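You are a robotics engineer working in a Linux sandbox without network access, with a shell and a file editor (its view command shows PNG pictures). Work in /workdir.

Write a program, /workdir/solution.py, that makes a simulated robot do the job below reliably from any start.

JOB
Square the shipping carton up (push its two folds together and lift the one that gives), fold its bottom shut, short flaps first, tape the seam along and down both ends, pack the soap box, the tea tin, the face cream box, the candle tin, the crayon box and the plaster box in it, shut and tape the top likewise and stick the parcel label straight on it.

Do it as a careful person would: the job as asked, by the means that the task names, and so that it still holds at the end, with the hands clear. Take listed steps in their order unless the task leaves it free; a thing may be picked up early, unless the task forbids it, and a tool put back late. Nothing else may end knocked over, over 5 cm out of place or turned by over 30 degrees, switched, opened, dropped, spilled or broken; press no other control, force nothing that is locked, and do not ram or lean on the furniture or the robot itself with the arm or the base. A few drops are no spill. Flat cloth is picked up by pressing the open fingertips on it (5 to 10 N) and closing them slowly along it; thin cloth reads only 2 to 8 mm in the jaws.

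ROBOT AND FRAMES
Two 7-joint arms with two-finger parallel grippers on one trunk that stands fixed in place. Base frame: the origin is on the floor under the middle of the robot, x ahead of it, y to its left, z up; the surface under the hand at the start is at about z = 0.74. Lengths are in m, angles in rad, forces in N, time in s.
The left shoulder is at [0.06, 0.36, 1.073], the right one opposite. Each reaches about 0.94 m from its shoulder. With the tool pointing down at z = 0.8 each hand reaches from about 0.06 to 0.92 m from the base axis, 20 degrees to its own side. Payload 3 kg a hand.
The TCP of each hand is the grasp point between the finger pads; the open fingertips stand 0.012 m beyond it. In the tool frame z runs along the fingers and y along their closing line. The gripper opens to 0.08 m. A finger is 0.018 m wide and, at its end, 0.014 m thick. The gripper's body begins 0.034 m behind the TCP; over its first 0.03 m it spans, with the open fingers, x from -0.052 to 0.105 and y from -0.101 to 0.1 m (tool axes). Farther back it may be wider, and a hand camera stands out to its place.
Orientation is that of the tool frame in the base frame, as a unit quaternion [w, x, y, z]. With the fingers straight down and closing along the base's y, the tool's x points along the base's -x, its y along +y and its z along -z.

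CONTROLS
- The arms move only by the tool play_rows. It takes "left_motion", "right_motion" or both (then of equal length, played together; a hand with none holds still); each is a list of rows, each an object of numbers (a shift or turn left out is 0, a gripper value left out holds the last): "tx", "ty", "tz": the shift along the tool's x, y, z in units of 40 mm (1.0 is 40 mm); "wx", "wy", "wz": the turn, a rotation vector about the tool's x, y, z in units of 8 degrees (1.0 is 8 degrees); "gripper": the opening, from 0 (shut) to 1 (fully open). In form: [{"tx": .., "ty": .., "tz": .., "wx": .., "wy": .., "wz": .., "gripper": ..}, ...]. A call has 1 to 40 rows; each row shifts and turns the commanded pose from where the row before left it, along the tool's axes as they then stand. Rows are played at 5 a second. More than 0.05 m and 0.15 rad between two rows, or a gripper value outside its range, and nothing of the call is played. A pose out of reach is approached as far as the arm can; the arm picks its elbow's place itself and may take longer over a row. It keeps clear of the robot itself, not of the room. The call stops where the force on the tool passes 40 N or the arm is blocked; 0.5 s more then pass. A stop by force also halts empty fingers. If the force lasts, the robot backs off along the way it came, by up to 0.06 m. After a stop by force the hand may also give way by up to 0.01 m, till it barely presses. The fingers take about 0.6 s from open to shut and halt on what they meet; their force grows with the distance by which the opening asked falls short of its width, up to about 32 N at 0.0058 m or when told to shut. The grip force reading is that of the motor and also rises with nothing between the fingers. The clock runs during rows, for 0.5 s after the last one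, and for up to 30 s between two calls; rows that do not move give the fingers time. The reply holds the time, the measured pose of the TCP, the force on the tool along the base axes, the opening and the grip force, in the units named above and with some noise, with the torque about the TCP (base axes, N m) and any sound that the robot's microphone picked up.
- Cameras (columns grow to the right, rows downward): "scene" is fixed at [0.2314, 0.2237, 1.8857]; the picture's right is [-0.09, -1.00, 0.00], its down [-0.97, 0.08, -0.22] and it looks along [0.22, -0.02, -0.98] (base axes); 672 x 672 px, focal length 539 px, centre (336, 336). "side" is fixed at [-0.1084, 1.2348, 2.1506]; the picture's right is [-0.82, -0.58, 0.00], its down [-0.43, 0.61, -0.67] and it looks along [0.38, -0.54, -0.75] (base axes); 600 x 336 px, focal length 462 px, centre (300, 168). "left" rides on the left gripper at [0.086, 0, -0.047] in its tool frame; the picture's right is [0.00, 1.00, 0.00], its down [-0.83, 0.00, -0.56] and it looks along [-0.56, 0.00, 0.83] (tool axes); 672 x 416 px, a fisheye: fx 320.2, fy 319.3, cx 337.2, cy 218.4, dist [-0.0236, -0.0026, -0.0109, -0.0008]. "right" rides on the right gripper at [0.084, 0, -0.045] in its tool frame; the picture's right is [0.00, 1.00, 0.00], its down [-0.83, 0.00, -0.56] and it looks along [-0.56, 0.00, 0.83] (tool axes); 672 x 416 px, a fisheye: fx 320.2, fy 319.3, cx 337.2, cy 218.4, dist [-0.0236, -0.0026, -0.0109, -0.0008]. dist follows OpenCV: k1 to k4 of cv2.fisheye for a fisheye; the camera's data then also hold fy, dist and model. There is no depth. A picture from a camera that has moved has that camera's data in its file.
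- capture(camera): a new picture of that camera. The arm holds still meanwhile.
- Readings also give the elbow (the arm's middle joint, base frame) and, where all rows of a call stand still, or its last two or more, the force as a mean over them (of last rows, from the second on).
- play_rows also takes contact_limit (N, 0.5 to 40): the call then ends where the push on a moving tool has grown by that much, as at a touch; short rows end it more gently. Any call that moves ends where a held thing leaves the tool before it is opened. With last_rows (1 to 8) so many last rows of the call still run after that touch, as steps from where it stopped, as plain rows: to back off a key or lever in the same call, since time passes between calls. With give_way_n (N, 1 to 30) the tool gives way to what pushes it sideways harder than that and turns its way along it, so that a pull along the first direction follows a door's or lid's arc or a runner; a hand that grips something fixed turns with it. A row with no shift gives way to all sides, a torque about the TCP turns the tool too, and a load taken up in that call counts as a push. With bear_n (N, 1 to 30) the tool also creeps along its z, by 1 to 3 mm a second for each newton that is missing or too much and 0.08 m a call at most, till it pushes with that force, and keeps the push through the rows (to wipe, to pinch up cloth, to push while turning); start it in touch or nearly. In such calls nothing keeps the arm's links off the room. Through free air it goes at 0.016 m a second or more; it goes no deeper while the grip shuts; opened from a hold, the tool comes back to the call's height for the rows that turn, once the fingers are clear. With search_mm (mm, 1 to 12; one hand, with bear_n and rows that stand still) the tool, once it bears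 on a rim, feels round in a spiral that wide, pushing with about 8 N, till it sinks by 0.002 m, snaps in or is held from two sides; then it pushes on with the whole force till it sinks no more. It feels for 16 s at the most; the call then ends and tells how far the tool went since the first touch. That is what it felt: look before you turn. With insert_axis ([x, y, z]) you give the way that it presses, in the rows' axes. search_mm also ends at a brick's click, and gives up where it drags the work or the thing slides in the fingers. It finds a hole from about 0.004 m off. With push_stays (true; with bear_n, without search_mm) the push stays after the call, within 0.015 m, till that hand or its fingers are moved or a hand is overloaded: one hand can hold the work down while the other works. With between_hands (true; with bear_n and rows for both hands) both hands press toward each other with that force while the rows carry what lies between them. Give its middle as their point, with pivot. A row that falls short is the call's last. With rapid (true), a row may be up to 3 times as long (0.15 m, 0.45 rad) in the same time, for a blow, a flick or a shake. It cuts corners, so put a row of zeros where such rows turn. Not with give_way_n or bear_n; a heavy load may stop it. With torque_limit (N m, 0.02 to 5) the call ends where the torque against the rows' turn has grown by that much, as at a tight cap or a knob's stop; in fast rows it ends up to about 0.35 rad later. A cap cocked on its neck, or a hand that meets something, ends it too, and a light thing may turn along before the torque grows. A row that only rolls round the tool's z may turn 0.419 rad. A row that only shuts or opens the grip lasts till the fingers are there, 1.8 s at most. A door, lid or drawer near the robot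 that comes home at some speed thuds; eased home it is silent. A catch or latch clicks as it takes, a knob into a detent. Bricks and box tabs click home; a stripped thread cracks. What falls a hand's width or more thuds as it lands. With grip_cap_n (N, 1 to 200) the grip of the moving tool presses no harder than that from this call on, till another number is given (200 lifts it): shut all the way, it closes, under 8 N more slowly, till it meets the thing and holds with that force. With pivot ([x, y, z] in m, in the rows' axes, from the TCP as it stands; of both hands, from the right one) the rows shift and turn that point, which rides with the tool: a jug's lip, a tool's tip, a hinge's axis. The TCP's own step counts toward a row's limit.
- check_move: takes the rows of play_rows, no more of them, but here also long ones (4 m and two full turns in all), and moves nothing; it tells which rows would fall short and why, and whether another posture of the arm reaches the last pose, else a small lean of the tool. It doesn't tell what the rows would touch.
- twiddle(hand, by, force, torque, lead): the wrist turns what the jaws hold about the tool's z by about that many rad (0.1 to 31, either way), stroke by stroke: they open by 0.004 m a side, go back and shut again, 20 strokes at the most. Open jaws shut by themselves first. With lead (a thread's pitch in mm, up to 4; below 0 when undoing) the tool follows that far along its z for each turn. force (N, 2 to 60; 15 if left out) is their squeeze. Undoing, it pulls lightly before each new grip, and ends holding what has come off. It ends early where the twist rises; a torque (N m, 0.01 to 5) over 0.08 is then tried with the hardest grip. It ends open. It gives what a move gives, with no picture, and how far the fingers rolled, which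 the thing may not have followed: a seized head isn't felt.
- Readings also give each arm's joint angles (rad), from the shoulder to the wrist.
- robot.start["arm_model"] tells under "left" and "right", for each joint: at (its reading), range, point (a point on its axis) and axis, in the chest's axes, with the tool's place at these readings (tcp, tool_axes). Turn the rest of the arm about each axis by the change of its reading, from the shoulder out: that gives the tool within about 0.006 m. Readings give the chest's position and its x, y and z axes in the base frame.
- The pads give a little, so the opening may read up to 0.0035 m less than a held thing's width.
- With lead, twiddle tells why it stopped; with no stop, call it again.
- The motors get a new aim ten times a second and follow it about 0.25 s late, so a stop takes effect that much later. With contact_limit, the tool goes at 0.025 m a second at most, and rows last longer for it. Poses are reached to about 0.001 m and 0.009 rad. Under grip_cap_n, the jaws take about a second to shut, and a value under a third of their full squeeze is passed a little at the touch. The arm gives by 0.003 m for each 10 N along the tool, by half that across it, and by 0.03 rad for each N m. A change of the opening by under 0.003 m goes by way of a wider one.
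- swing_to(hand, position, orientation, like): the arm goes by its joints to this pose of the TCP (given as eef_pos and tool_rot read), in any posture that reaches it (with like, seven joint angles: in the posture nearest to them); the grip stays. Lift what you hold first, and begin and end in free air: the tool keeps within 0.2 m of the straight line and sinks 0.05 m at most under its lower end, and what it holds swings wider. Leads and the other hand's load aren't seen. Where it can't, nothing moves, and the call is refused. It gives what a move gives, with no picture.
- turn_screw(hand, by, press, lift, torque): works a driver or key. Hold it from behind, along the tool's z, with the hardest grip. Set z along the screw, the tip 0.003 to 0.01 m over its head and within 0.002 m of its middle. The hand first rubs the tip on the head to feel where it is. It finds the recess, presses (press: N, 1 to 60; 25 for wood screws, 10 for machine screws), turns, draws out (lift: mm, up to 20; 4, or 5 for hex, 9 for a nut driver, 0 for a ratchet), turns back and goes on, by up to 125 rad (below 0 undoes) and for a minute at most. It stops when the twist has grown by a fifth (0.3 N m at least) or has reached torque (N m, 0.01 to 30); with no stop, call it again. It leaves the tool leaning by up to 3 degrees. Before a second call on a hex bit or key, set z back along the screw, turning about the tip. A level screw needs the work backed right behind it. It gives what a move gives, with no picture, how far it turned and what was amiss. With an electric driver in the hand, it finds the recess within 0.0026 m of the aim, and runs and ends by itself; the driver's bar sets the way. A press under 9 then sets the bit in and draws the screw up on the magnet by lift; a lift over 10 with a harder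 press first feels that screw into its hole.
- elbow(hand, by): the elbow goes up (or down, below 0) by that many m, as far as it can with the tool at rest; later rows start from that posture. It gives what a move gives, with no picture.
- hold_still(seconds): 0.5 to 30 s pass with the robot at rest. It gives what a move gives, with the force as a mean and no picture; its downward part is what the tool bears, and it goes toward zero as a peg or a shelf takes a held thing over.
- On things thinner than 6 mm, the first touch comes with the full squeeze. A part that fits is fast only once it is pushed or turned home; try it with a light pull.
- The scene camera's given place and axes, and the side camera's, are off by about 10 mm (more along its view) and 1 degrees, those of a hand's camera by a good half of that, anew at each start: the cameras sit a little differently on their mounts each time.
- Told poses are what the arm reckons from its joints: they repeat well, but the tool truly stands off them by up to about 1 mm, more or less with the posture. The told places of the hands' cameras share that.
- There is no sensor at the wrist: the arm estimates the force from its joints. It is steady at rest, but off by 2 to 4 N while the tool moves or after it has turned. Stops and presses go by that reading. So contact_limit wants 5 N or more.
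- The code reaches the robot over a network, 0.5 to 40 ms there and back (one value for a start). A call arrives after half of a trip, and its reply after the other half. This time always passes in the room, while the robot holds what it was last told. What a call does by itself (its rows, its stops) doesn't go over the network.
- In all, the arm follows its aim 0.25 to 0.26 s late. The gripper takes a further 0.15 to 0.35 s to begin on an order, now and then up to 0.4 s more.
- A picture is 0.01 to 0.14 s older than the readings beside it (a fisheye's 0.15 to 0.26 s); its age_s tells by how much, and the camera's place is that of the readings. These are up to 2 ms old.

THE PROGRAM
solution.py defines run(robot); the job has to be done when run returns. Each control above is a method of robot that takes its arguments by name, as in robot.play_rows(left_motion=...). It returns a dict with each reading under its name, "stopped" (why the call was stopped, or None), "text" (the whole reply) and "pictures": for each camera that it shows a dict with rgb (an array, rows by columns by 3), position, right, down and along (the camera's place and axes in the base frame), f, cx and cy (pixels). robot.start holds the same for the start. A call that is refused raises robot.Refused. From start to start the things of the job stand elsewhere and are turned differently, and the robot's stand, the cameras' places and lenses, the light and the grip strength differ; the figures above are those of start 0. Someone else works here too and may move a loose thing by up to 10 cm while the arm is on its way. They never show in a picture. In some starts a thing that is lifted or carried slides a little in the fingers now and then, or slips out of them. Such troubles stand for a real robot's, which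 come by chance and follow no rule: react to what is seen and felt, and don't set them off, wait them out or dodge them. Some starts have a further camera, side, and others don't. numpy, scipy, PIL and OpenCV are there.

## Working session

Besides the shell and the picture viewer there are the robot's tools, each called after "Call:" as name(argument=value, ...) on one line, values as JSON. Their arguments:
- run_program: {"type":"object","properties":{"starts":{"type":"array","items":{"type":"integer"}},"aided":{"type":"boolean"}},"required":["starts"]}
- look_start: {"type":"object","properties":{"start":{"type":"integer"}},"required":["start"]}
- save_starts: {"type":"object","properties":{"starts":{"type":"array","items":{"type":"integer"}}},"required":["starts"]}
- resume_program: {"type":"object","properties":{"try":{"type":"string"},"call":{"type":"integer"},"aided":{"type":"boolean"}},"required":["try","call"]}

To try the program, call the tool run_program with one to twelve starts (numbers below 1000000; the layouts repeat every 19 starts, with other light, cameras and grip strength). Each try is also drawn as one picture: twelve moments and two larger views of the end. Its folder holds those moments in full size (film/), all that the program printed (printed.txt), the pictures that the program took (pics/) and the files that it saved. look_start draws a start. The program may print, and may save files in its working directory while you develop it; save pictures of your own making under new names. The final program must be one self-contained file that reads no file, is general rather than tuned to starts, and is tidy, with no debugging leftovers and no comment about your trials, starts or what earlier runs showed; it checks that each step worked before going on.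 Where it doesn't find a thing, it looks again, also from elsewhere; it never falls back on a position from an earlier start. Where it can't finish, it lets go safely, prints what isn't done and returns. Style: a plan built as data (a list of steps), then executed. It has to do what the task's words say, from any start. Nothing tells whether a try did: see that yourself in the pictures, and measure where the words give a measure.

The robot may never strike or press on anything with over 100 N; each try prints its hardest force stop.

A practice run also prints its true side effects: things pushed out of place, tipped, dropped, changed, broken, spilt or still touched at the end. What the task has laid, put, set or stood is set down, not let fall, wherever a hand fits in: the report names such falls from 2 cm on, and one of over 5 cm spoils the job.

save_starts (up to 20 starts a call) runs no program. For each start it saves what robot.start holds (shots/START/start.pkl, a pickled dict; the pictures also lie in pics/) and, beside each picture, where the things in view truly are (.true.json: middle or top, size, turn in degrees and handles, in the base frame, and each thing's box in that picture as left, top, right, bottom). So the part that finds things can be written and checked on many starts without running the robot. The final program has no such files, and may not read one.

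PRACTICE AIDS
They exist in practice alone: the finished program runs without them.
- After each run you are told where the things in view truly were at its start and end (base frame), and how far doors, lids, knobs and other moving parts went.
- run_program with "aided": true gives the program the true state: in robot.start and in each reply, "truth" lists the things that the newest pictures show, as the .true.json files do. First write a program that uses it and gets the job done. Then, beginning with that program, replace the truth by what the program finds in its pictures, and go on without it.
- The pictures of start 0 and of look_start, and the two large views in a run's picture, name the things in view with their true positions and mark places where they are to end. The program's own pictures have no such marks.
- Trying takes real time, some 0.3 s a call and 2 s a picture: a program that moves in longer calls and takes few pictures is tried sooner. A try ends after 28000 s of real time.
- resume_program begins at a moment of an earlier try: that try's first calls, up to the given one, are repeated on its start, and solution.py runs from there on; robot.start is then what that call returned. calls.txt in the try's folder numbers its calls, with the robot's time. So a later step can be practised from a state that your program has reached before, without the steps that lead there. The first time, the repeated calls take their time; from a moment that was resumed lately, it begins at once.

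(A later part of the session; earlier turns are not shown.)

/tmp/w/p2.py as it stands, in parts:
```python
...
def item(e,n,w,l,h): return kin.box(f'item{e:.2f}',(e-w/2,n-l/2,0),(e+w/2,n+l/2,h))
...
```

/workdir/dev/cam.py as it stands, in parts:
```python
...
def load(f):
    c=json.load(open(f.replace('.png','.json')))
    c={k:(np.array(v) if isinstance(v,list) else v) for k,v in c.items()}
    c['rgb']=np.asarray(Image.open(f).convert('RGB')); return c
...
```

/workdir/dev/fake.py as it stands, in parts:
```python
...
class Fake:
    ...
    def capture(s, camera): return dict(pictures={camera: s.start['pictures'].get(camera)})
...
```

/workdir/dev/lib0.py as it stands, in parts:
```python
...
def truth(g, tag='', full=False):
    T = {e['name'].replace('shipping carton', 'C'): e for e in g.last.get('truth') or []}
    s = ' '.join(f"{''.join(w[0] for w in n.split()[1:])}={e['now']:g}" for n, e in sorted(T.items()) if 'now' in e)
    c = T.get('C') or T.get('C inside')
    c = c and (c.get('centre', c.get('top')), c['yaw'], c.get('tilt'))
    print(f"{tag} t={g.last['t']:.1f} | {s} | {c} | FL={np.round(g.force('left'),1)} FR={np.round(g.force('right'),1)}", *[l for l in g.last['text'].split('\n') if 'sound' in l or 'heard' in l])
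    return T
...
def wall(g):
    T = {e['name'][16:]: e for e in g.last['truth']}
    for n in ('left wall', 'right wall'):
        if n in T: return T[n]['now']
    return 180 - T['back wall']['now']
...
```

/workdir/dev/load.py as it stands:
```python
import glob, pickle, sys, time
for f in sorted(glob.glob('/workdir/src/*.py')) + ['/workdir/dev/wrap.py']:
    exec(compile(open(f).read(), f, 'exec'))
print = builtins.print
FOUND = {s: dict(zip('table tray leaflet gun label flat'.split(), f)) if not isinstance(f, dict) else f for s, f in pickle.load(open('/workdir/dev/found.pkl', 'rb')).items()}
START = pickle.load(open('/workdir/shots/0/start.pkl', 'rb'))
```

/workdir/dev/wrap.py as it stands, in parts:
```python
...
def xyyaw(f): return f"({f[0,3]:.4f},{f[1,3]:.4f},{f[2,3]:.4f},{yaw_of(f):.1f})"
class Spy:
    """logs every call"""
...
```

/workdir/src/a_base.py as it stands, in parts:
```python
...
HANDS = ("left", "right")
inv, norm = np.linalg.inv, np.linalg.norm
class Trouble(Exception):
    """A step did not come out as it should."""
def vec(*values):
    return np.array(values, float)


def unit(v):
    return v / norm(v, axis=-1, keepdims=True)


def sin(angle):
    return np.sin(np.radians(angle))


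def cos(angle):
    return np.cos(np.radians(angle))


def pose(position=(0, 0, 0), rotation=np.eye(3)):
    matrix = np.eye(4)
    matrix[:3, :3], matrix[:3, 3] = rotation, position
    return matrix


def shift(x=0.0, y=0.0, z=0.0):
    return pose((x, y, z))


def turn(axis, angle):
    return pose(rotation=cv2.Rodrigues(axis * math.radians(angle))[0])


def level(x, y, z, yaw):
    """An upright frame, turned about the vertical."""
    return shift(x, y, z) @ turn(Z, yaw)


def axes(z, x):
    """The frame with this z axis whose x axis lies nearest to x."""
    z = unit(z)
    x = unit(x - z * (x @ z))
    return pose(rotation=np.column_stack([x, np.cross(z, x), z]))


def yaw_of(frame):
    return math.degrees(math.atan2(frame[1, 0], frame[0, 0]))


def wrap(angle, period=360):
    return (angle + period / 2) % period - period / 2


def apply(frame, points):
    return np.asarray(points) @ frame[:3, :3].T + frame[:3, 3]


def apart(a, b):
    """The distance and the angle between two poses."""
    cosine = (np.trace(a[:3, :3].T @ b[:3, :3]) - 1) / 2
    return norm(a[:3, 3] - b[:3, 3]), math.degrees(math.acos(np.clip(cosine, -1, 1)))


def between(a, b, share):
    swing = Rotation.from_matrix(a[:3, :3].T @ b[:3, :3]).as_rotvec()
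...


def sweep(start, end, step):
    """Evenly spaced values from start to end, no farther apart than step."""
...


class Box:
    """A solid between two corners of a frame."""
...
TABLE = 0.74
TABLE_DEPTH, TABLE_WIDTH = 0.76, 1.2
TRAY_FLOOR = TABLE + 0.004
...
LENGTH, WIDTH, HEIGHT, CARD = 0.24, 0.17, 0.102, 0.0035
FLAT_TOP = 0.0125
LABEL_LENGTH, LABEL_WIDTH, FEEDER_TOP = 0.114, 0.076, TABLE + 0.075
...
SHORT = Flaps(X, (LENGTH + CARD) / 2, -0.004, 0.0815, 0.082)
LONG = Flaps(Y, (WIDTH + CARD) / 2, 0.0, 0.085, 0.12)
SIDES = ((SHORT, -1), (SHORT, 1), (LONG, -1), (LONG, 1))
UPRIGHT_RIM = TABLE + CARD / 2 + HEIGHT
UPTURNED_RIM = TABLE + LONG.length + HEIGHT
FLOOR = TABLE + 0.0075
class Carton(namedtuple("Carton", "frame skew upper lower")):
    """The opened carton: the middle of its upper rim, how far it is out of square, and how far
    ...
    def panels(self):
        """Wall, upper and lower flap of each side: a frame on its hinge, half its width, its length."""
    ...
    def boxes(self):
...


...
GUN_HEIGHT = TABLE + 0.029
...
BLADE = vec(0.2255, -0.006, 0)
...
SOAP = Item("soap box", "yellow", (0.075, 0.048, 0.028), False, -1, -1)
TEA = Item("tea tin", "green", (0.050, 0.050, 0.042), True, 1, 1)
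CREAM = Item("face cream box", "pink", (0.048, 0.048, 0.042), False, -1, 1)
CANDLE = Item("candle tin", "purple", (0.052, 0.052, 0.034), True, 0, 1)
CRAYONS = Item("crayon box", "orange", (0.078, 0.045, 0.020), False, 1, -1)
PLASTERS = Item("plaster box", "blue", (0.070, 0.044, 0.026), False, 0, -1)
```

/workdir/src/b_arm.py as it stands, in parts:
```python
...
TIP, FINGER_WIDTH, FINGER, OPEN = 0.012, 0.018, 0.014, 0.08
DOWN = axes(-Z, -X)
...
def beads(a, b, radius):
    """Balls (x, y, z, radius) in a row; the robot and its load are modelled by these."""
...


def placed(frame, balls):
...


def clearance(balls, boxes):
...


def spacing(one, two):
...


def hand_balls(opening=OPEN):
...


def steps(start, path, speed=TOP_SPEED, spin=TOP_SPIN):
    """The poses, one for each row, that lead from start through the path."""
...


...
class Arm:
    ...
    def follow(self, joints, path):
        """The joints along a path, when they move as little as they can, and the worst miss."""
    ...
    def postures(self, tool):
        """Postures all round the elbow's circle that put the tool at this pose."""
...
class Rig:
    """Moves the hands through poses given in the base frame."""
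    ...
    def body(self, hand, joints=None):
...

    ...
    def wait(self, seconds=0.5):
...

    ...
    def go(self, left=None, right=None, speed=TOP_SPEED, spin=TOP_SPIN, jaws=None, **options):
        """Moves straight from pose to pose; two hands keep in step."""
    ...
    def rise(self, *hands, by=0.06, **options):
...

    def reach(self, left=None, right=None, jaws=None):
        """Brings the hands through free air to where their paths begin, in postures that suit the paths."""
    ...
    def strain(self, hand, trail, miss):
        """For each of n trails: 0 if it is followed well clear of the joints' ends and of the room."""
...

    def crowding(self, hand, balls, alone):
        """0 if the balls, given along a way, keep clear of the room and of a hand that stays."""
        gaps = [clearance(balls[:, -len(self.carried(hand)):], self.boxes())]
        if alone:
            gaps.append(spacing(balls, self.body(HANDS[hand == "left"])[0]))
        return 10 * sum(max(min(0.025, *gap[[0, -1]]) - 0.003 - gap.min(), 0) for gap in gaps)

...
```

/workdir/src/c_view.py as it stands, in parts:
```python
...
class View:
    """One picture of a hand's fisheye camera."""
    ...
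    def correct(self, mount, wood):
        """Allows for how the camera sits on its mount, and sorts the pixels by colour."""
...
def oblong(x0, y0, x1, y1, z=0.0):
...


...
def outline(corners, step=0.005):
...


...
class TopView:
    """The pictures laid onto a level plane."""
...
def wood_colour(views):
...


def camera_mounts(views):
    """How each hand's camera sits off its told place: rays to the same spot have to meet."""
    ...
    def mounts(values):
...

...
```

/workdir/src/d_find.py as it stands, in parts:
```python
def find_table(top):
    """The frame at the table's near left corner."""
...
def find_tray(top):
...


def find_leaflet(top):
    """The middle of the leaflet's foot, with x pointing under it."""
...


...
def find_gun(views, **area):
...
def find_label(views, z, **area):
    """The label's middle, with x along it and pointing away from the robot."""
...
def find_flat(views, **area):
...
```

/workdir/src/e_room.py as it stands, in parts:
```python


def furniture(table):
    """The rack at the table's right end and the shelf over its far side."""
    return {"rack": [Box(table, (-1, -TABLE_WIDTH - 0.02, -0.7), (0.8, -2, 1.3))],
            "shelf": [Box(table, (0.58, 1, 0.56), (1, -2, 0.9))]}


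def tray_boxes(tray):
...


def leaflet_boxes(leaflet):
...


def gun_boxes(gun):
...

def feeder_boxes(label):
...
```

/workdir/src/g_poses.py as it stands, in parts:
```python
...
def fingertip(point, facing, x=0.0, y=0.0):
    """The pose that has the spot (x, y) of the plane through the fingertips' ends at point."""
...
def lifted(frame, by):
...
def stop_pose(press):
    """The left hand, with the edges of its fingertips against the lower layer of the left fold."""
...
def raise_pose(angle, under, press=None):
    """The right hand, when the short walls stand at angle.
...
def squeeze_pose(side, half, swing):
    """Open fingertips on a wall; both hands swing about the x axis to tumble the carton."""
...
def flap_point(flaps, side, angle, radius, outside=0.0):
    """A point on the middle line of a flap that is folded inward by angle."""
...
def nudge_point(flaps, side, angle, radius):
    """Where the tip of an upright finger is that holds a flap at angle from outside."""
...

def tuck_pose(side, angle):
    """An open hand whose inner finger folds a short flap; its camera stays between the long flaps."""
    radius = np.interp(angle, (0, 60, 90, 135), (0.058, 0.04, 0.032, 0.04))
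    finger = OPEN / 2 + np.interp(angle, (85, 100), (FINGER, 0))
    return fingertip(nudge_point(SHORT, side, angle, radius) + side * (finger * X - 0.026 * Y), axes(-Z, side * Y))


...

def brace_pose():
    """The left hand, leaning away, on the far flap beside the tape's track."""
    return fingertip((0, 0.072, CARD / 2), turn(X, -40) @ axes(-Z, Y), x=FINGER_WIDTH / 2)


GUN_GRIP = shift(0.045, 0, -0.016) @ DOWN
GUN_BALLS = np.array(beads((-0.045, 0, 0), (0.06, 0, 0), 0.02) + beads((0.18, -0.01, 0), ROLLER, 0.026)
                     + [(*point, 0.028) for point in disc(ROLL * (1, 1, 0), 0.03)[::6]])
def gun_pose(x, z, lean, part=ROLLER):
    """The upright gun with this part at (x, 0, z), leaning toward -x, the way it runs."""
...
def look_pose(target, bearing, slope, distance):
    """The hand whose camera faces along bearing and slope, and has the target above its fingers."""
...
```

```bash
cd /workdir; python3 - <<'EOF'
s=open('src/g_poses.py').read()
a=s.index('def tuck_pose'); b=s.index('def brace_pose')
s=s[:a]+'''def sideways(hand):
    """Pointing down, with the camera on the hand's own side."""
    return axes(-Z, Y if hand == "left" else -Y)


def tuck_pose(hand, side, angle):
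    """An open hand whose inner finger folds a short flap; its camera stays between the long flaps."""
    radius = np.interp(angle, (0, 60, 90, 135), (0.058, 0.04, 0.032, 0.04))
    finger = OPEN / 2 + np.interp(angle, (85, 100), (FINGER, 0))
    return fingertip(nudge_point(SHORT, side, angle, radius) + side * finger * X, sideways(hand), x=0.026)


def spread_pose(hand, flaps, side, angle):
    """An open hand whose inner finger draws a flap outward."""
    point = flap_point(flaps, side, angle, 0.055, -CARD / 2) + side * flaps.out * 0.025
    return fingertip(point, sideways(hand) if flaps is SHORT else DOWN)


def pin_pose():
    """The left hand, leaning away, with a finger on the end of each short flap."""
    return fingertip((0, -0.01, -0.002), turn(X, -35) @ axes(-Z, -Y), x=-FINGER_WIDTH / 2)


def push_pose(angle):
    """The shut right hand, leaning, on the edge and at last on the face of the right long flap."""
    radius = np.interp(angle, (45, 90), (LONG.length - 0.001, 0.06))
    lower = np.interp(angle, (45, 60), (0, FINGER - 0.001))
    return fingertip(flap_point(LONG, -1, angle, radius - lower, CARD / 2) + 0.066 * X,
                     turn(X, 45 - 0.6 * min(angle, 0)) @ axes(-Z, X), y=-lower)


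def hold_pose(angle):
    """The open left hand folds the left long flap with one finger, and ends with one on each flap."""
    finger = np.interp(angle, (75, 90), (0.03, 0.03 + FINGER / 2))
    radius = np.interp(angle, (0, 60), (0.062, 0.05))
    return fingertip(nudge_point(LONG, 1, angle, radius) - 0.06 * X, DOWN, y=finger)


'''+s[b:]
s+='''

def item_pose(item, x, z, lean=0):
    """The left hand over an item's line in the carton, z above its floor.

    The hand fills the carton's length, so it keeps near the middle, and leans so that its
    camera clears the left wall.
    """
    across, pitch = (0.045, 33) if item.side > 0 else (-0.029, -3)
    return shift(x, across, FLOOR - UPRIGHT_RIM + z) @ turn(Y, lean) @ turn(X, pitch) @ sideways("left")
'''
open('src/g_poses.py','w').write(s)
EOF
cat > src/f_eyes.py <<'EOF'


class Eyes:
    """Takes pictures with the hands' cameras, and finds the things in them."""

    def __init__(self, rig):
        self.rig, self.mounts, self.wood = rig, None, None

    def snap(self, *hands):
        self.rig.wait()
        balls = np.concatenate([self.rig.body(hand)[0] for hand in HANDS])
        views = [View(self.rig.robot.capture(camera=hand)["pictures"][hand], hand, balls) for hand in hands or HANDS]
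        return [view.correct(self.mounts[view.hand], self.wood) for view in views] if self.mounts else views

    def calibrate(self, views):
        self.mounts, self.wood = camera_mounts(views), wood_colour(views)
        for view in views:
            view.correct(self.mounts[view.hand], self.wood)
EOF
cat > src/h_job.py <<'EOF'


# ---------------------------------------------------------------------------- the job

# Where the left and right hand look over the table from: x, y, z, yaw, pitch, roll.
ROUND = (((0.42, 0.45, 1.12, 0, 0, 0), (0.42, -0.12, 1.12, 0, 0, 0)),
         ((0.50, 0.50, 1.08, 0, 40, 0), (0.52, 0.05, 1.08, 0, 32, 0)),
         ((0.50, 0.62, 1.08, -20, 15, -30), (0.50, -0.10, 1.10, -45, 10, -25)),
         ((0.50, 0.32, 1.10, 45, 10, 25), (0.52, -0.28, 1.06, 0, 40, 0)),
         ((0.52, 0.20, 1.10, -30, 25, 0), (0.45, -0.20, 1.10, 30, 15, 15)))


def hands_at(*poses):
    return np.concatenate([placed(tool, hand_balls()) for tool in poses])


def column(radius, height):
    return np.array(beads((0, 0, 0.01), (0, 0, height), radius))


class Job:
    """The steps of the job, and what is known of the things."""

    def __init__(self, robot):
        self.rig = Rig(robot)
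        self.eyes = Eyes(self.rig)
        self.table = self.tray = self.leaflet = self.gun = self.label = self.flat = self.carton = None

    # ------------------------------------------------------------------------ looking

    def look_round(self):
        views = []
        for stations in ROUND:
            self.rig.reach(*(shift(x, y, z) @ turn(X, roll) @ turn(Z, yaw) @ turn(Y, pitch) @ DOWN
                             for x, y, z, yaw, pitch, roll in stations))
            views += self.eyes.snap()
        return views

    def survey(self):
        views = self.look_round()
        self.eyes.calibrate(views)
        top = TopView(views, TABLE + 0.005)
        self.table, self.tray, self.leaflet = find_table(top), find_tray(top), find_leaflet(top)
        self.gun, self.label, self.flat = find_gun(views), find_label(views, FEEDER_TOP), find_flat(views)[0]
        self.rig.room = {**furniture(self.table), "tray": tray_boxes(self.tray), "gun": gun_boxes(self.gun),
                         "leaflet": leaflet_boxes(self.leaflet), "feeder": feeder_boxes(self.label)}

    def expect(self, carton):
        self.carton, self.rig.room["carton"] = carton, carton.boxes()

    def watch(self, hand, distance=0.36):
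        return look_pose(apply(self.carton.frame, (0, 0, -0.03)), -60 if hand == "left" else 60, 45, distance)

    def see_carton(self):
        self.rig.reach(*map(self.watch, HANDS))
        self.expect(find_carton(self.eyes.snap(), self.carton))
        return self.carton

    # ------------------------------------------------------------------------ choosing places

    def free_spot(self, balls, near, yaws, inset, extra=lambda spot: 0):
        """A frame on the table, close to the given one, at which the balls are clear of everything."""
        edge, others = self.table[0, 3], self.rig.boxes(but=("table", "carton", "shelf", "stand"))
        places = np.array(list(itertools.product(edge + inset + np.arange(0, 0.13, 0.01),
                                                 near[1, 3] + np.arange(-0.2, 0.201, 0.01), [TABLE], [0])))
        spots = []
        for yaw in yaws:
            gaps = clearance(placed(turn(Z, yaw), balls) + places[:, None], others)
            costs = (norm(places[:, :2] - near[:2, 3], axis=1) + abs(wrap(yaw - yaw_of(near))) / 400
                     + 15 * np.maximum(0.02 - gaps, 0))
            spots += [(costs[k], level(*places[k, :3], yaw)) for k in np.argsort(costs)[:5]]
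        return min(spots, key=lambda spot: spot[0] + extra(spot[1]))[1]

    def work_spot(self):
        """Where the right arm can run the tape gun over the carton from end to end."""
        shoulder, others = self.rig.arms["right"].shoulder, self.rig.boxes(but=("table", "carton", "stand"))
        rim = np.column_stack([outline(oblong(-0.125, -0.09, 0.125, 0.09, 0.03), 0.02)[:, 0], np.zeros(44)])

        def spot(distance, bearing):
            return level(*(shoulder + distance * vec(cos(bearing), sin(bearing), 0))[:2], TABLE, bearing - 46)

        def cost(choice):
            frame = spot(*choice)
            room = clearance(placed(frame, vec(0.33, 0, 0.17, 0)[None]), self.rig.room["leaflet"])
            return (abs(choice[0] - 0.6) / 2 + 4 * max(choice[0] - 0.66, 0) + frame[1, 3] / 3
                    + 2 * max(self.table[0, 3] + 0.115 - frame[0, 3], 0) + 10 * max(0.04 - room, 0)
                    + 10 * max(0.05 - clearance(placed(frame, rim), others), 0))

        return spot(*min(itertools.product(np.arange(0.57, 0.72, 0.01), range(20, 60)), key=cost))

    # ------------------------------------------------------------------------ setting the carton up

    def see_flat(self):
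        self.flat = find_flat_near(self.eyes.snap(), self.flat)
        return self.flat

    def lay_out(self):
        """Slides the flat carton to where both hands have room at its folds."""
        rig = self.rig
        border = np.array([(*p, 0.002) for p in outline(oblong(-0.12, -0.136, 0.29, 0.136, 0.01), 0.03)[:, 0]])
        needed = np.concatenate([border, hands_at(stop_pose(-0.01), raise_pose(2, 0, -0.01))])
        middle = shift(WIDTH / 2)

        def scraping(spot):
            way = [placed(between(self.flat @ middle, spot, share) @ inv(middle), border) for share in sweep(0, 1, 0.1)]
            gaps = clearance(np.array(way), rig.boxes(but=("table", "carton", "stand")))
            return 15 * max(min(gaps[0], 0.012) - gaps.min(), 0) + abs(yaw_of(spot) + 90) / 200

        spot = self.free_spot(placed(inv(middle), needed), self.flat @ middle, range(-115, -49, 5), 0.12, scraping)
        grip = fingertip((0, 0, FLAT_TOP), turn(Z, 45) @ DOWN)
        rig.reach(lifted(self.flat @ middle @ grip, 0.2), lifted(spot @ inv(middle) @ raise_pose(2, 0), 0.3) @ shift(0, -0.1))
        start = self.see_flat() @ middle @ grip
        rig.reach(left=[lifted(start, 0.01), start, spot @ grip], jaws={"left": OPEN})
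        rig.go(left=lifted(start, -0.008), speed=0.04)
        rig.go(left=lifted(spot @ grip, -0.008), speed=0.08, spin=25)
        rig.rise("left")
        self.flat = spot @ inv(middle)

    def square(self):
        """Pushes the folds together, lifts the right one, and bends the creases past square."""
        rig = self.rig
        rig.reach(self.flat @ shift(0.03, 0, 0.22) @ stop_pose(0), self.flat @ shift(-0.02, -0.05, 0.22) @ raise_pose(2, 0),
                  jaws={"left": 0.03, "right": OPEN})
        flat = self.see_flat()

        def arc(start, end):
            return [flat @ raise_pose(a, np.interp(a, (20, 80, 92), (0.007, 0.0104, 0.0135))) for a in sweep(start, end, 5)]

        left, right = flat @ stop_pose(-0.01), flat @ raise_pose(2, 0.0005, -0.01)
        rig.reach([lifted(left, 0.03), left], [lifted(right, 0.03), right, *arc(8, 135)])
        rig.go(left, right, speed=0.08)
        rig.go(flat @ stop_pose(0.008), flat @ raise_pose(2, 0.0005), speed=0.025)
        rig.go(right=[flat @ raise_pose(a, 0.0005) for a in (5, 8, 12, 16, 20, 25, 30, 35, 40)], speed=0.04)
        rig.wait(1)
        rig.go(right=[flat @ raise_pose(*a) for a in ((30, 0.001, -0.002), (20, 0.003, -0.008), (12, 0.007, -0.012))]
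               + arc(12, 90), speed=0.08)
        rig.go(left=[flat @ shift(-x, 0, z) @ stop_pose(0) for x, z in ((0.02, 0.01), (0.08, 0.06), (0.2, 0.2))])
        rig.go(right=arc(95, 135), speed=0.08)
        rig.wait(4)
        rig.go(right=arc(130, 85) + [flat @ shift(0.02, 0, 0.05) @ raise_pose(85, 0)], speed=0.12)
        self.expect(Carton(flat @ shift(0.0475, -HEIGHT / 2, LONG.hinge + CARD / 2) @ turn(X, 90), 0, (0,) * 4, (0,) * 4))
        if abs(self.see_carton().skew) > 12:
            raise Trouble("the carton is not square")

    def tumble(self, start, end, half, swing, height):
        """Both hands squeeze the carton, lift it, and roll it a quarter turn away from the robot.

        start and end are level frames midway between the hands, with x toward the right hand.
        """
        rig = self.rig

        def hands(*stations):
            return {hand: [frame @ squeeze_pose(side, half + gap, angle) for frame, gap, angle in stations]
                    for hand, side in zip(HANDS, (-1, 1))}

        high = [lifted(frame, height - frame[2, 3]) for frame in (start, end)]
        carry = [(between(*high, share), -0.0085, swing - 90 * share) for share in sweep(0, 1, 1 / 12)]
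        rig.reach(**hands((lifted(start, 0.04), 0.04, swing), (start, 0, swing), *carry, (end, 0.02, swing - 90)),
                  jaws=dict.fromkeys(HANDS, 0.03))
        rig.go(**hands((start, 0.012, swing)), speed=0.15)
        rig.go(**hands((start, -0.0085, swing)), speed=0.03)
        rig.go(**hands(*carry, (lifted(end, 0.012), -0.0085, swing - 90)), speed=0.2)
        rig.go(**hands((end, -0.0085, swing - 90), (end, 0.006, swing - 90)), speed=0.04)
        rig.go(**hands((lifted(end, 0.01), 0.025, swing - 90), (lifted(end, 0.06), 0.05, swing - 90)))
        self.expect(self.carton._replace(frame=end @ turn(X, -90) @ inv(start) @ self.carton.frame))

    def upturn(self):
        """Stands the carton on its top flaps."""
        middle = apply(self.carton.frame, (0, 0.01, -HEIGHT / 2))
        spot = self.free_spot(column(0.16, 0.27), self.work_spot(), [-90], 0.11)
        self.tumble(level(*middle, yaw_of(self.carton.frame)), spot @ shift(0, 0.01, LONG.length + HEIGHT / 2 + 0.001),
                    LENGTH / 2 + CARD, 45, TABLE + 0.185)
        self.see_carton()

    def bring(self):
        """Draws the carton to the work spot by its right flap."""
        rig, spot = self.rig, self.work_spot()
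        for _ in range(4):
            frame = self.carton.frame
            goal = lifted(spot, frame[2, 3] - TABLE)
            distance, angle = apart(frame, goal)
            if distance < 0.012 and angle < 3:
                return
            point = flap_point(LONG, -1, self.carton.upper[2], 0.07)
            path = rig.easiest("right", [[between(frame, goal, share) @ pose(point) @ axes(-Z, way * X)
                                          for share in sweep(0, 1, 8 / max(angle, 8))] for way in (-1, 1)])
            rig.reach(right=[lifted(path[0], 0.04), *path], jaws={"right": 0.04})
            rig.go(right=path[0], speed=0.12)
            rig.jaws("right", 0)
            rig.go(right=[lifted(tool, 0.004) for tool in path], speed=0.1)
            rig.jaws("right", 0.04)
            rig.rise("right")
            self.expect(self.carton._replace(frame=goal))
            self.see_carton()
        raise Trouble("the carton does not follow to the work spot")

    def turn_upright(self):
        """Two quarter turns, end over end."""
        half, grip = WIDTH / 2 + CARD, 0.025
        low = HEIGHT - grip + CARD / 2
        hands = hands_at(*(shift(z=low) @ squeeze_pose(side, half + 0.025, -20) for side in (-1, 1)))
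        spot = self.free_spot(np.concatenate([hands, column(0.14, 0.3)]), self.carton.frame @ turn(Z, -90),
                              range(-105, -74, 5), 0.1)
        start = self.carton.frame @ shift(z=grip - HEIGHT) @ turn(Z, -90)
        self.tumble(start, lifted(spot, LENGTH / 2 + CARD + 0.001), half, 35, TABLE + 0.18)
        frame = self.see_carton().frame
        start = level(*apply(frame, (0, 0, grip - HEIGHT)), yaw_of(frame @ turn(Z, -90)))
        self.tumble(start, lifted(spot, low + 0.001), half, 70, TABLE + 0.18)
        frame = self.carton.frame @ shift(z=-HEIGHT) @ turn(Y, 180)
        self.expect(Carton(frame, 0, (0,) * 4, (90,) * 4))
        self.see_carton()

    # ------------------------------------------------------------------------ flaps

    def ends(self):
        """The hands for the near and the far end of the carton."""
        return HANDS if apply(self.carton.frame, 0.2 * X)[1] < 0 else HANDS[::-1]

    def spread(self, flaps):
        """Creases a pair of flaps outward, out of the hand's way."""
        rig, frame = self.rig, self.carton.frame
        sides = dict(zip(self.ends() if flaps is SHORT else HANDS[::-1], (-1, 1)))

        def hands(angles, up=0.0):
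            return {hand: [lifted(frame @ spread_pose(hand, flaps, side, angle), up) for angle in angles]
                    for hand, side in sides.items()}

        over, arc = hands([20], 0.05), hands(sweep(20, -88, 12))
        rig.reach(**{hand: over[hand] + arc[hand] for hand in HANDS}, jaws=dict.fromkeys(HANDS, 0.05))
        rig.go(**arc, speed=0.12)
        rig.wait(1)
        rig.go(**hands(sweep(-76, -28, 16)), speed=0.12)
        rig.rise(*HANDS)
        self.expect(self.carton._replace(upper=tuple(-48 if kind is flaps else angle
                                                     for (kind, _), angle in zip(SIDES, self.carton.upper))))
        self.see_carton()

    def fold_short(self, depth):
        """Creases the short flaps past square, so that they spring back only a little."""
        rig, carton = self.rig, self.carton
        paths = {hand: [carton.frame @ tuck_pose(hand, side, angle) for angle in np.linspace(now, depth, 14)]
                 for hand, side, now in zip(self.ends(), (-1, 1), carton.upper)}
        for hand, side in zip(self.ends(), (-1, 1)):
            beside = pose(0.018 * side * carton.frame[:3, 0]) @ paths[hand][0]
            paths[hand] = [lifted(beside, 0.04), beside, *paths[hand]]
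        rig.reach(**paths, jaws=dict.fromkeys(HANDS, OPEN))
        rig.go(**paths, speed=0.12)
        rig.wait(1)
        rig.go(**{hand: path[-2:-8:-2] for hand, path in paths.items()}, speed=0.12)
        rig.rise(*HANDS, by=0.09)
        self.expect(carton._replace(upper=(66, 66, *carton.upper[2:])))
        if min(self.see_carton().upper[:2]) < 45:
            raise Trouble("a short flap is still open")

    def fold_long(self):
        """Pins the short flaps and folds the long ones over them; the left hand stays on these."""
        rig, frame = self.rig, self.carton.frame
        right, left = self.carton.upper[2:]
        pin = frame @ pin_pose()
        push = [frame @ push_pose(angle) for angle in sweep(right, 45, 8)]
        ready = push[0] @ shift(z=-0.018)
        flatten = [frame @ push_pose(angle) for angle in (52, 60, 70, 80, 92)]
        rig.reach([frame @ shift(0, -0.01, 0.11) @ pin_pose(), pin], [ready @ shift(z=-0.03), *push, *flatten],
                  jaws={"left": OPEN, "right": 0})
        rig.go([frame @ shift(0, -0.01, 0.03) @ pin_pose(), pin], ready, speed=0.1)
        rig.go(right=push, speed=0.08)
        rig.go(left=[frame @ shift(0, y, z) @ pin_pose() for y, z in ((0.01, 0.03), (0.03, 0.12))])
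        rig.go(right=flatten, speed=0.08)
        self.expect(self.carton._replace(upper=(90, 90, 90, left)))
        hold = [frame @ hold_pose(angle) for angle in sweep(left, 90, 10)]
        beside = hold[0] @ shift(0, 0.015)
        rig.reach(left=[lifted(beside, 0.05), *hold], jaws={"left": 0.06})
        rig.go(left=[beside, *hold], speed=0.1)
        rig.go(left=lifted(hold[-1], -0.005), speed=0.03)
        rig.go(right=frame @ shift(0.01, -0.05, 0.07) @ push_pose(92))
        self.expect(self.carton._replace(upper=(90,) * 4))
        rig.reach(right=self.watch("right"))
        self.expect(find_carton(self.eyes.snap(), self.carton))

    # ------------------------------------------------------------------------ taping

    def tape_track(self, *stations):
        return [self.carton.frame @ gun_pose(*station) @ GUN_GRIP @ turn(Y, -3) for station in stations]

    def take_gun(self):
        rig = self.rig
        rig.reach(right=self.gun @ shift(0.03, 0, 0.17) @ GUN_GRIP, jaws={"right": 0.045})
        self.gun = find_gun_near(self.eyes.snap("right"), self.gun)
        grip = self.gun @ GUN_GRIP
        rig.reach(right=[lifted(grip, 0.07), grip])
        rig.go(right=lifted(grip, 0.004), speed=0.12)
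        rig.go(right=grip, speed=0.03)
        if not 0.017 < rig.jaws("right", 0) < 0.026:
            raise Trouble("the tape gun is not in the hand")
        rig.room["gun"], rig.load["right"] = [], placed(inv(GUN_GRIP), GUN_BALLS)
        rig.rise("right", by=0.08)

    def tape(self):
        """Runs the gun up the far end, along the seam and down the near end, and cuts the tape there."""
        rig, frame, track = self.rig, self.carton.frame, self.tape_track
        start = track((0.148, -0.03, -33), (0.140, -0.052, -35))
        climb = track((0.129, -0.052, -35), (0.129, 0, -35), (0.127, 0.006, -33), (0.122, 0.009, -30))
        run_in = track((0.10, 0.009, -25), (0.02, 0.009, -25))
        run_on = track(*((0.02 - 0.138 * k, 0.009, 75 * k - 25) for k in sweep(0.08, 1, 0.08)))
        descent = track((-0.126, 0.007, 52), (-0.131, 0, 53), (-0.131, -0.07, 53))
        cut = track(*((-0.120, -0.047, lean, BLADE) for lean in (47, 41, 35)))
        rig.reach(right=[lifted(start[0], 0.07), *start, *climb, *run_in, *run_on, *descent, *cut])
        rig.go(right=start, speed=0.1)
        rig.heard.clear()
        rig.go(right=climb[0], speed=0.03)
        rig.go(right=climb[1:], speed=0.05)
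        rig.go(right=run_in, speed=0.07)
        brace = frame @ brace_pose()
        rig.rise("left", by=0.03, speed=0.1)
        rig.go(left=frame @ shift(-0.04, 0.1, 0.06) @ hold_pose(90))
        rig.reach(left=[lifted(brace, 0.03), brace], jaws={"left": OPEN})
        rig.go(left=lifted(brace, -0.004), speed=0.06)
        rig.go(right=run_on, speed=0.15)
        rig.go(right=descent, speed=0.05)
        rig.go(right=cut, speed=0.06, spin=18)
        rig.go(right=track((-0.16, -0.04, 35, BLADE), (-0.17, 0.06, 35, BLADE)), speed=0.15)
        rig.rise("left")
        if "rip" not in rig.heard or "snap" not in rig.heard:
            raise Trouble("the tape was not heard to run and part")

    def return_gun(self):
        rig, grip = self.rig, self.gun @ GUN_GRIP
        rig.reach(left=self.watch("left"))
        rig.reach(right=[lifted(grip, 0.06), grip])
        rig.go(right=lifted(grip, 0.015), speed=0.12)
        rig.go(right=lifted(grip, 0.001), speed=0.04)
        rig.jaws("right", 0.045)
        rig.room["gun"], rig.load["right"] = gun_boxes(self.gun), np.zeros((0, 4))
        rig.rise("right", by=0.08)
        self.see_carton()

    # ------------------------------------------------------------------------ packing

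    def grips(self, item, place):
        """The ways to take an item that lies at place, so that it will stand level in the carton."""
        height, off = (item.size[2] - 0.008, -0.008) if item.side > 0 else (max(item.size[2] - 0.009, 0.015), 0.008)
        facing = pose(rotation=item_pose(item, 0, 0)[:3, :3])
        turns = range(0, 360, 15) if item.round else range(0, 360, 90) if item.side > 0 else (90, 270)
        away = np.cross(unit((place[:3, 3] - self.rig.arms["left"].shoulder) * (1, 1, 0)), Z)
        for lean in (0, 6, 12):
            for angle in turns:
                grip = place @ turn(Z, angle) @ shift(0, off, height) @ facing
                yield lean, pose(grip[:3, 3], turn(away, lean)[:3, :3] @ grip[:3, :3])

    def pack(self, item):
        rig, (length, width, height) = self.rig, item.size
        rig.reach(look_pose(self.tray[:3, 3], -20, 64, 0.27), self.watch("right", 0.46))
        views = self.eyes.snap()
        places = find_items(views[:1], self.tray)
        frame = self.carton.frame
        others = [Box(place, (-i.size[0] / 2, -i.size[1] / 2, 0), (i.size[0] / 2, i.size[1] / 2, i.size[2]))
                  for i, place in places.items() if i is not item] + rig.boxes(but=("tray", "table"))
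        opening = width + 0.016
        choices = list(self.grips(item, places[item]))
        costs = [lean / 150 + 20 * max(0.002 - clearance(placed(grip, hand_balls(opening)), others), 0) for lean, grip in choices]
        over, grip = rig.easiest("left", [[lifted(grip, 0.06), grip] for _, grip in choices], costs)
        rig.reach(left=[over, grip], jaws={"left": opening})
        rig.go(left=grip, speed=0.1)
        if abs(rig.jaws("left", 0) - width) > 0.006:
            raise Trouble(f"the {item.name} is not in the hand")
        rig.load["left"] = placed(inv(grip) @ places[item], np.array(beads((width / 2 - length / 2, 0, height / 2), (length / 2 - width / 2, 0, height / 2), 0.03)))
        rig.go(left=over)
        level_z, row = grip[2, 3] - places[item][2, 3], item.row
        down = [frame @ item_pose(item, x, z) for x, z in ((0, 0.19), (0, level_z + 0.03), (0.012 * row, level_z + 0.012))]
        push = [frame @ item_pose(item, x * row, height + z, lean * row)
                for x, z, lean in ((0.008, 0.024, 0), (-0.036, 0.024, 24), (-0.036, 0.004, 24), (0.006, 0.002, 0))]
        rig.reach(left=down + push)
        rig.go(left=down, speed=0.15)
        rig.go(left=lifted(down[-1], -0.014), speed=0.04)
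        rig.jaws("left", width + 0.012)
        rig.load["left"] = np.zeros((0, 4))
        if row:
            rig.go(left=push[0], speed=0.1)
            rig.go(left=push[1], speed=0.1, jaws={"left": 0})
            rig.go(left=push[2:], speed=0.08)
            rig.jaws("left", OPEN)
        rig.go(left=[frame @ item_pose(item, 0, height + 0.025), down[0]], jaws={"left": width + 0.012})

    # ------------------------------------------------------------------------ labelling

    def stick_label(self):
        rig, frame = self.rig, self.carton.frame
        pinch = shift(-0.042) @ turn(Y, 50) @ shift(-0.013) @ axes(X, Y)
        rig.reach(right=look_pose(self.label[:3, 3], -45, 64, 0.22), jaws={"right": 0.036})
        self.label = find_label_near(self.eyes.snap("right"), self.label)
        grip = self.label @ pinch
        back = self.label @ shift(-0.04) @ pinch
        rig.reach(right=[lifted(back, 0.06), back, grip])
        rig.go(right=back)
        rig.go(right=grip, speed=0.08)
        rig.jaws("right", 0)
        rig.go(right=self.label @ shift(-0.07, 0, 0.07) @ pinch, speed=0.06)
        rig.load["right"] = np.array(beads((0, 0, 0.03), (0, 0, 0.09), 0.04))
        rig.rise("right")
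        goal = frame @ shift(0, -0.045, CARD / 2)
        lay = [goal @ shift(0, 0, z) @ pinch for z in (0.14, 0.09, 0.018)]
        press = goal @ fingertip((0.04, 0, 0), turn(Y, 25) @ axes(-Z, X))
        rig.reach(right=lay)
        rig.go(right=lay[1:], speed=0.08)
        self.eyes.snap()
        rig.reach(left=[lifted(press, 0.06), press], jaws={"left": 0.02})
        rig.go(left=lifted(press, 0.001), speed=0.06)
        rig.jaws("right", 0.006)
        rig.go(right=[goal @ shift(-0.03, 0, 0.03) @ pinch, goal @ shift(-0.08, 0, 0.1) @ pinch], speed=0.06)
        rig.load["right"] = np.zeros((0, 4))
        rig.reach(right=self.watch("right", 0.42))
        rig.go(left=goal @ fingertip((-0.05, 0, -0.003), axes(-Z, X)), speed=0.06)
        rig.rise("left")
        self.see_carton()


Step = namedtuple("Step", "title action arguments", defaults=[()])


def shutting(part, depth):
    return [Step(f"fold the {part}'s short flaps", Job.fold_short, (depth,)),
            Step(f"fold the {part}'s long flaps", Job.fold_long),
            Step("take the tape gun", Job.take_gun),
            Step(f"tape the {part}", Job.tape),
            Step("put the tape gun back", Job.return_gun)]


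PLAN = [
    Step("find the things", Job.survey),
    Step("make room round the flat carton", Job.lay_out),
    Step("square the carton up", Job.square),
    Step("turn its bottom up", Job.upturn),
    Step("bring it into the tape gun's reach", Job.bring),
    *shutting("bottom", 128),
    Step("turn the carton upright", Job.turn_upright),
    Step("bring it into the tape gun's reach", Job.bring),
    Step("spread the top's short flaps", Job.spread, (SHORT,)),
    Step("spread the top's long flaps", Job.spread, (LONG,)),
    *(Step(f"pack the {item.name}", Job.pack, (item,)) for item in ITEMS),
    *shutting("top", 120),
    Step("stick the label on", Job.stick_label),
]
EOF
python3 - <<'EOF'
s=open('/workdir/src/a_base.py').read()
s=s.rstrip('\n')+'\nITEMS = (SOAP, TEA, CREAM, CANDLE, CRAYONS, PLASTERS)\n'
open('/workdir/src/a_base.py','w').write(s)
s=open('/workdir/src/e_room.py').read()
s=s.replace('''    """The rack at the table's right end and the shelf over its far side."""
    return {"rack"''','''    """The table, the robot's stand, the rack at the table's right end and the shelf over its far side."""
    return {"table": [Box(table, (0, 0.6, -0.1), (0.8, -TABLE_WIDTH, 0))],
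            "stand": [Box(pose(), (-0.2, -0.05, 0.7), (-0.11, 0.05, 2)), Box(pose(), (-0.3, -0.5, 0), (0.17, 0.5, TABLE))],
            "rack"''')
open('/workdir/src/e_room.py','w').write(s)
s=open('/workdir/src/b_arm.py').read()
s=s.replace('''    def crowding(self''','''    def easiest(self, hand, paths, costs=None):
        """Of several paths, which may have costs of their own, the one that suits the arm best."""
        arm, best = self.arms[hand], (np.inf, None)
        costs = np.add(costs or 0, [apart(self.aim[hand], path[0])[1] / 3000 for path in paths])
        for k in np.argsort(costs):
            ends = arm.postures(paths[k][0]) if costs[k] < best[0] else []
            if len(ends):
                trails = arm.follow(ends[::len(ends) // 20 + 1], steps(paths[k][0], paths[k]))
                best = min(best, (costs[k] + self.strain(hand, *trails).min(), k))
        if best[1] is None:
            raise Trouble(f"the {hand} arm does not reach")
        return paths[best[1]]

    def crowding(self''')
open('/workdir/src/b_arm.py','w').write(s)
EOF
cat > dev/aid.py <<'EOF'

# ---- truth in place of sight
SPY = None; JOB = None; SHOTS = []; USE = globals().get('USE', ())
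def body_points(wall, ang):
    """name -> (centre, pivot) in the frame with the bottom's rim up"""
    c = Carton(pose(), 90 - wall, [ang.get(n + ' bottom flap', 0) for n in ('left', 'right', 'front', 'back')], [ang.get(n + ' top flap', 0) for n in ('left', 'right', 'front', 'back')])
    names = [f'{s} {p}' for s in ('left', 'right', 'front', 'back') for p in ('wall', 'bottom flap', 'top flap')]
    return c, {n: (apply(f, (0, 0, l / 2)), f[:3, 3]) for n, (f, h, l) in zip(names, c.panels())}
ANG = {}
def true_carton(truth, guess=None, raw=False):
    T = {(n[16:] or 'front wall'): e for n, e in truth.items() if n.startswith('shipping carton') and 'inside' not in n}
    for n, e in T.items():
        if 'now' in e: ANG['wall' if 'wall' in n else n] = 180 - e['now'] if n == 'back wall' else e['now']
    c, P = body_points(ANG.get('wall', 90), ANG); a, b = [], []
    for n, e in T.items():
        a.append(P[n][0]); b.append(e['centre'])
        if 'flap' in n: a.append(P[n][1]); b.append(e['pivot'])
    a, b = np.array(a), np.array(b); R, rms = Rotation.align_vectors(b - b.mean(0), a - a.mean(0))
    c = c._replace(frame=pose(b.mean(0) - R.apply(a.mean(0)), R.as_matrix()))
    if c.frame[2, 2] < -.7 and not raw:
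        c = Carton(c.frame @ shift(z=-HEIGHT) @ turn(Y, 180), -c.skew, [c.lower[k] for k in (1, 0, 2, 3)], [c.upper[k] for k in (1, 0, 2, 3)])
    return c
def true_flat(T):
    c = T.get('shipping carton inside')
    if 'shipping carton' in T: C = vec(*T['shipping carton']['centre'][:2]); yaw = T['shipping carton']['yaw']
    elif c: yaw = c['yaw']; C = vec(*c['top'][:2]) + vec(-sin(yaw), cos(yaw)) * 0.0445
    else:
        k = true_carton(T); yaw = yaw_of(k.frame); C = apply(list(k.panels())[6][0], (0, 0, HEIGHT / 2))[:2]
    if 'shipping carton back wall' in T:
        e = vec(*T['shipping carton back wall']['pivot'][:2]) - C; yaw = math.degrees(math.atan2(e[1], e[0]))
    return level(*C, TABLE, yaw)
def true_gun(T):
    e = T['blue tape gun']; return level(*e['handles'][0][:2], GUN_HEIGHT, e['yaw'])
def true_label(T):
    e = T['parcel label']; return level(*e['centre'], wrap(e['yaw'] + 90, 180))
def true_items(T):
    return {i: level(*T[i.name]['centre'][:2], T[i.name]['foot_top_z'][0], T[i.name]['yaw']) for i in ITEMS if i.name in T}
def show_carton(c): return f"{xyyaw(c.frame if abs(c.frame[2, 0]) < .7 else c.frame @ turn(Z, -90))} tilt {np.degrees(np.arcsin(np.sort(np.abs(c.frame[2, :3]))[:2])).round(1)} skew {c.skew:.1f} {np.round(c.upper)} {np.round(c.lower)}"
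def record(kind, views, *args):
    SHOTS.append(dict(kind=kind, step=STEP, views=[(v.hand, v.number, v.frame, v.balls) for v in views], wood=JOB.eyes.wood, args=[tuple(a) if isinstance(a, tuple) else a for a in args], truth=dict(SPY.truth), ang=dict(ANG)))
    pickle.dump(SHOTS, open('shots.pkl', 'wb'))
_view_init = View.__init__
def _init(self, picture, hand, balls):
    _view_init(self, picture, hand, balls); self.number, self.balls = SPY.n if SPY else 0, balls
View.__init__ = _init
REAL = {n: globals().get(n) for n in ('find_carton', 'find_flat_near', 'find_gun_near', 'find_label_near', 'find_items')}
def find_carton(views, guess):
    c = true_carton(SPY.truth); record('carton', views, guess); print('CARTON guess', show_carton(guess)); print('       truth', show_carton(c))
    k = np.argmax(np.abs(c.frame[2, :3])); up = c.frame[:3, k] * np.sign(c.frame[2, k])
    return c._replace(frame=pose((*c.frame[:2, 3], guess.frame[2, 3] if k != 2 else min((UPRIGHT_RIM, UPTURNED_RIM), key=lambda z: abs(z - c.frame[2, 3]))), Rotation.align_vectors([Z], [up])[0].as_matrix() @ c.frame[:3, :3]))
def find_flat_near(views, guess):
    f = true_flat(SPY.truth); record('flat', views, guess); print('FLAT guess', xyyaw(guess), 'truth', xyyaw(f)); return f
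def find_gun_near(views, guess):
    f = true_gun(SPY.truth); record('gun', views, guess); print('GUN guess', xyyaw(guess), 'truth', xyyaw(f)); return f
def find_label_near(views, guess):
    f = true_label(SPY.truth); record('label', views, guess); print('LABEL guess', xyyaw(guess), 'truth', xyyaw(f)); return f
def find_items(views, tray):
    f = true_items(SPY.truth); record('items', views, tray)
    print('ITEMS', *[i.name[:4] + xyyaw(p if norm(p[:2, 3] - tray[:2, 3]) < .16 else inv(JOB.carton.frame) @ p) + f"t{SPY.truth[i.name]['tilt']}" for i, p in f.items()]); return f
EOF
cat > dev/exe.py <<'EOF'

def state_of(job):
    d = {k: tuple(v) if isinstance(v, Carton) else v for k, v in vars(job).items() if k not in ('rig', 'eyes')}
    return dict(job=d, aim=job.rig.aim, load=job.rig.load, room={n: [(b.frame, b.half) for b in bs] for n, bs in job.rig.room.items()}, eyes={k: v for k, v in vars(job.eyes).items() if k != 'rig'}, ang=ANG)
def restore(job, s):
    vars(job).update(s['job']); job.carton = job.carton and Carton(*job.carton); job.rig.aim, job.rig.load = s['aim'], s['load']
    job.rig.room = {n: [Box(f, -h, h) for f, h in bs] for n, bs in s['room'].items()}; vars(job.eyes).update(s['eyes']); ANG.update(s['ang'])
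def run(robot):
    global SPY, JOB, STEP
    SPY = Spy(robot); JOB = job = Job(SPY); states = {}; first = 0
    if 'RESUME' in globals():
        first, SPY.n, s = pickle.loads(zlib.decompress(base64.b64decode(RESUME))); restore(job, pickle.loads(s))
    for STEP, step in list(enumerate(PLAN))[first:globals().get('LAST', 99) + 1]:
        states[STEP] = (STEP, SPY.n, pickle.dumps(state_of(job))); pickle.dump(states, open('states.pkl', 'wb'))
        print(f'== {STEP} {step.title} (call {SPY.n}, cpu {time.process_time():.0f}, {time.strftime("%H:%M:%S")})')
        try: step.action(job, *step.arguments)
        except Exception:
            print(traceback.format_exc()); builtins.print('failed at', STEP, step.title, traceback.format_exc()[-200:])
            for c in ('scene', 'left', 'right'): SPY.capture(camera=c)
            return
EOF
cat > dev/dry.py <<'EOF'
"""dry.py [-v] starts: the plan on a kinematic robot, with things where they are expected"""
import sys, os; sys.path.insert(0, '/workdir/dev'); from fake import Fake
exec(open('/workdir/dev/load.py').read())
LAY = pickle.load(open('/workdir/dev/layouts.pkl', 'rb')); V = '-v' in sys.argv
def layout(n):
    if n in FOUND: return FOUND[n]
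    T = LAY[n]; k = T.get('labelled carton'); lf = T.get('carton leaflet')
    exec(open('/workdir/dev/aid.py').read().split('def show_carton')[0], globals())
    it = true_items(T); tray = level(*np.mean([p[:2, 3] for p in it.values()], 0), .745, yaw_of(it[SOAP]) - 4)
    return dict(table=shift(*TABLES[n], TABLE), tray=tray, leaflet=level(*LEAF[n]), gun=true_gun(T), label=true_label(T), flat=true_flat(T))
def dry(n):
    f = layout(n); T = LAY[n]; worst = {}; cur = [None]
    def watch(s, e):
        for h, err in e.items():
            b = job.rig.arms[h].balls(s.q[h][None], np.concatenate([hand_balls(s.op[h]), job.rig.load[h]]))[0]
            o = HANDS[h == 'left']; ob = job.rig.arms[o].balls(s.q[o][None], np.concatenate([hand_balls(s.op[o]), job.rig.load[o]]))[0]
            vals = {h[0] + ' miss': .004 - np.max(err), 'arms': spacing(b, ob) - .005, **{h[0] + ' ' + k: clearance(b[12:], v) + (.003 if k == 'table' else -.005) for k, v in job.rig.room.items() if v and k != 'carton' and not (k == 'tray' and 'pack' in cur[0]) and not (k == 'gun' and 'tape gun' in cur[0] and 'reach' not in cur[0]) and not (k == 'feeder' and 'label' in cur[0])}}
            for k, v in vals.items(): worst[k] = min(worst.get(k, 1), v)
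    r = Fake(n, watch); job = Job(r)
    job.eyes.snap = lambda *h: job.rig.wait() or [0, 0]; job.eyes.calibrate = lambda v: 0
    items = {i: level(*T[i.name]['centre'][:2], TRAY_FLOOR, T[i.name]['yaw']) for i in ITEMS}
    same = lambda v, g, *a, **k: g
    globals().update(TopView=lambda *a: 0, find_table=lambda t: f['table'], find_tray=lambda t: f['tray'], find_leaflet=lambda t: f['leaflet'], find_gun=lambda v, *a: f['gun'], find_label=lambda v, *a: f['label'], find_flat=lambda v: [f['flat']],
                     find_flat_near=same, find_gun_near=same, find_label_near=same, find_carton=same, find_items=lambda *a: items)
    jaws = job.rig.jaws
    def fake_jaws(h, o):
        if o == 0: o = .022 if 'take' in cur[0] else step.arguments[0].size[1] if 'pack' in cur[0] else .003 if 'bring' in cur[0] else 0
        return jaws(h, o)
    job.rig.jaws = fake_jaws
    for k, step in enumerate(PLAN):
        cur[0] = step.title; worst.clear(); t, sw, c = r.t, r.swings, time.process_time()
        try: step.action(job, *step.arguments); msg = ''
        except Trouble as e: msg = 'TROUBLE ' + str(e) + ' @' + str([fr.lineno for fr in traceback.extract_tb(sys.exc_info()[2]) if 'h_job' in fr.filename])
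        bad = {k: round(float(v), 3) for k, v in worst.items() if v < 0}
        if V or bad or msg: print(n, k, step.title, f't={r.t - t:.0f} swings={r.swings - sw} cpu={time.process_time() - c:.1f}', bad or '', msg, xyyaw(job.carton.frame if job.carton else job.flat))
        if msg: break
    print(n, f'total t={r.t:.0f} swings={r.swings} calls={r.calls}', 'edge', f['table'][0, 3].round(2), 'work', xyyaw(job.work_spot()), flush=True)
    return job
if __name__ == '__main__':
    for n in [int(a) for a in sys.argv[1:] if a[0] != '-']: job = dry(n)
EOF
export OMP_NUM_THREADS=1; python3 dev/dry.py -v 6
```

```text
6 0 find the things t=13 swings=0 cpu=0.2   (0.4838,0.1619,0.7400,-90.1)
6 1 make room round the flat carton t=7 swings=0 cpu=0.6   (0.4200,0.1519,0.7400,-90.0)
6 2 square the carton up t=33 swings=0 cpu=0.2   (0.3690,0.1044,0.8285,-90.0)
6 3 turn its bottom up t=29 swings=4 cpu=1.4 {'r rack': -0.006}  (0.5300,0.0256,0.9280,-90.0)
6 4 bring it into the tape gun's reach t=12 swings=0 cpu=0.2   (0.5679,-0.0044,0.9280,-11.0)
6 5 fold the bottom's short flaps t=11 swings=0 cpu=0.1 {'arms': -0.009}  (0.5679,-0.0044,0.9280,-11.0)
6 6 fold the bottom's long flaps t=27 swings=1 cpu=0.5 {'arms': -0.001}  (0.5679,-0.0044,0.9280,-11.0)
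6 7 take the tape gun t=10 swings=1 cpu=0.4   (0.5679,-0.0044,0.9280,-11.0)
6 8 tape the bottom t=28 swings=0 cpu=0.8 {'r leaflet': -0.049}  (0.5679,-0.0044,0.9280,-11.0)
6 9 put the tape gun back t=13 swings=0 cpu=0.1   (0.5679,-0.0044,0.9280,-11.0)
6 10 turn the carton upright t=14 swings=0 cpu=1.3  TROUBLE the right arm finds no clear way @[208, 158] (0.5744,0.0257,0.8645,-68.3)
6 total t=197 swings=6 calls=112 edge 0.3 work (0.5679,-0.0044,0.7400,-11.0)
```

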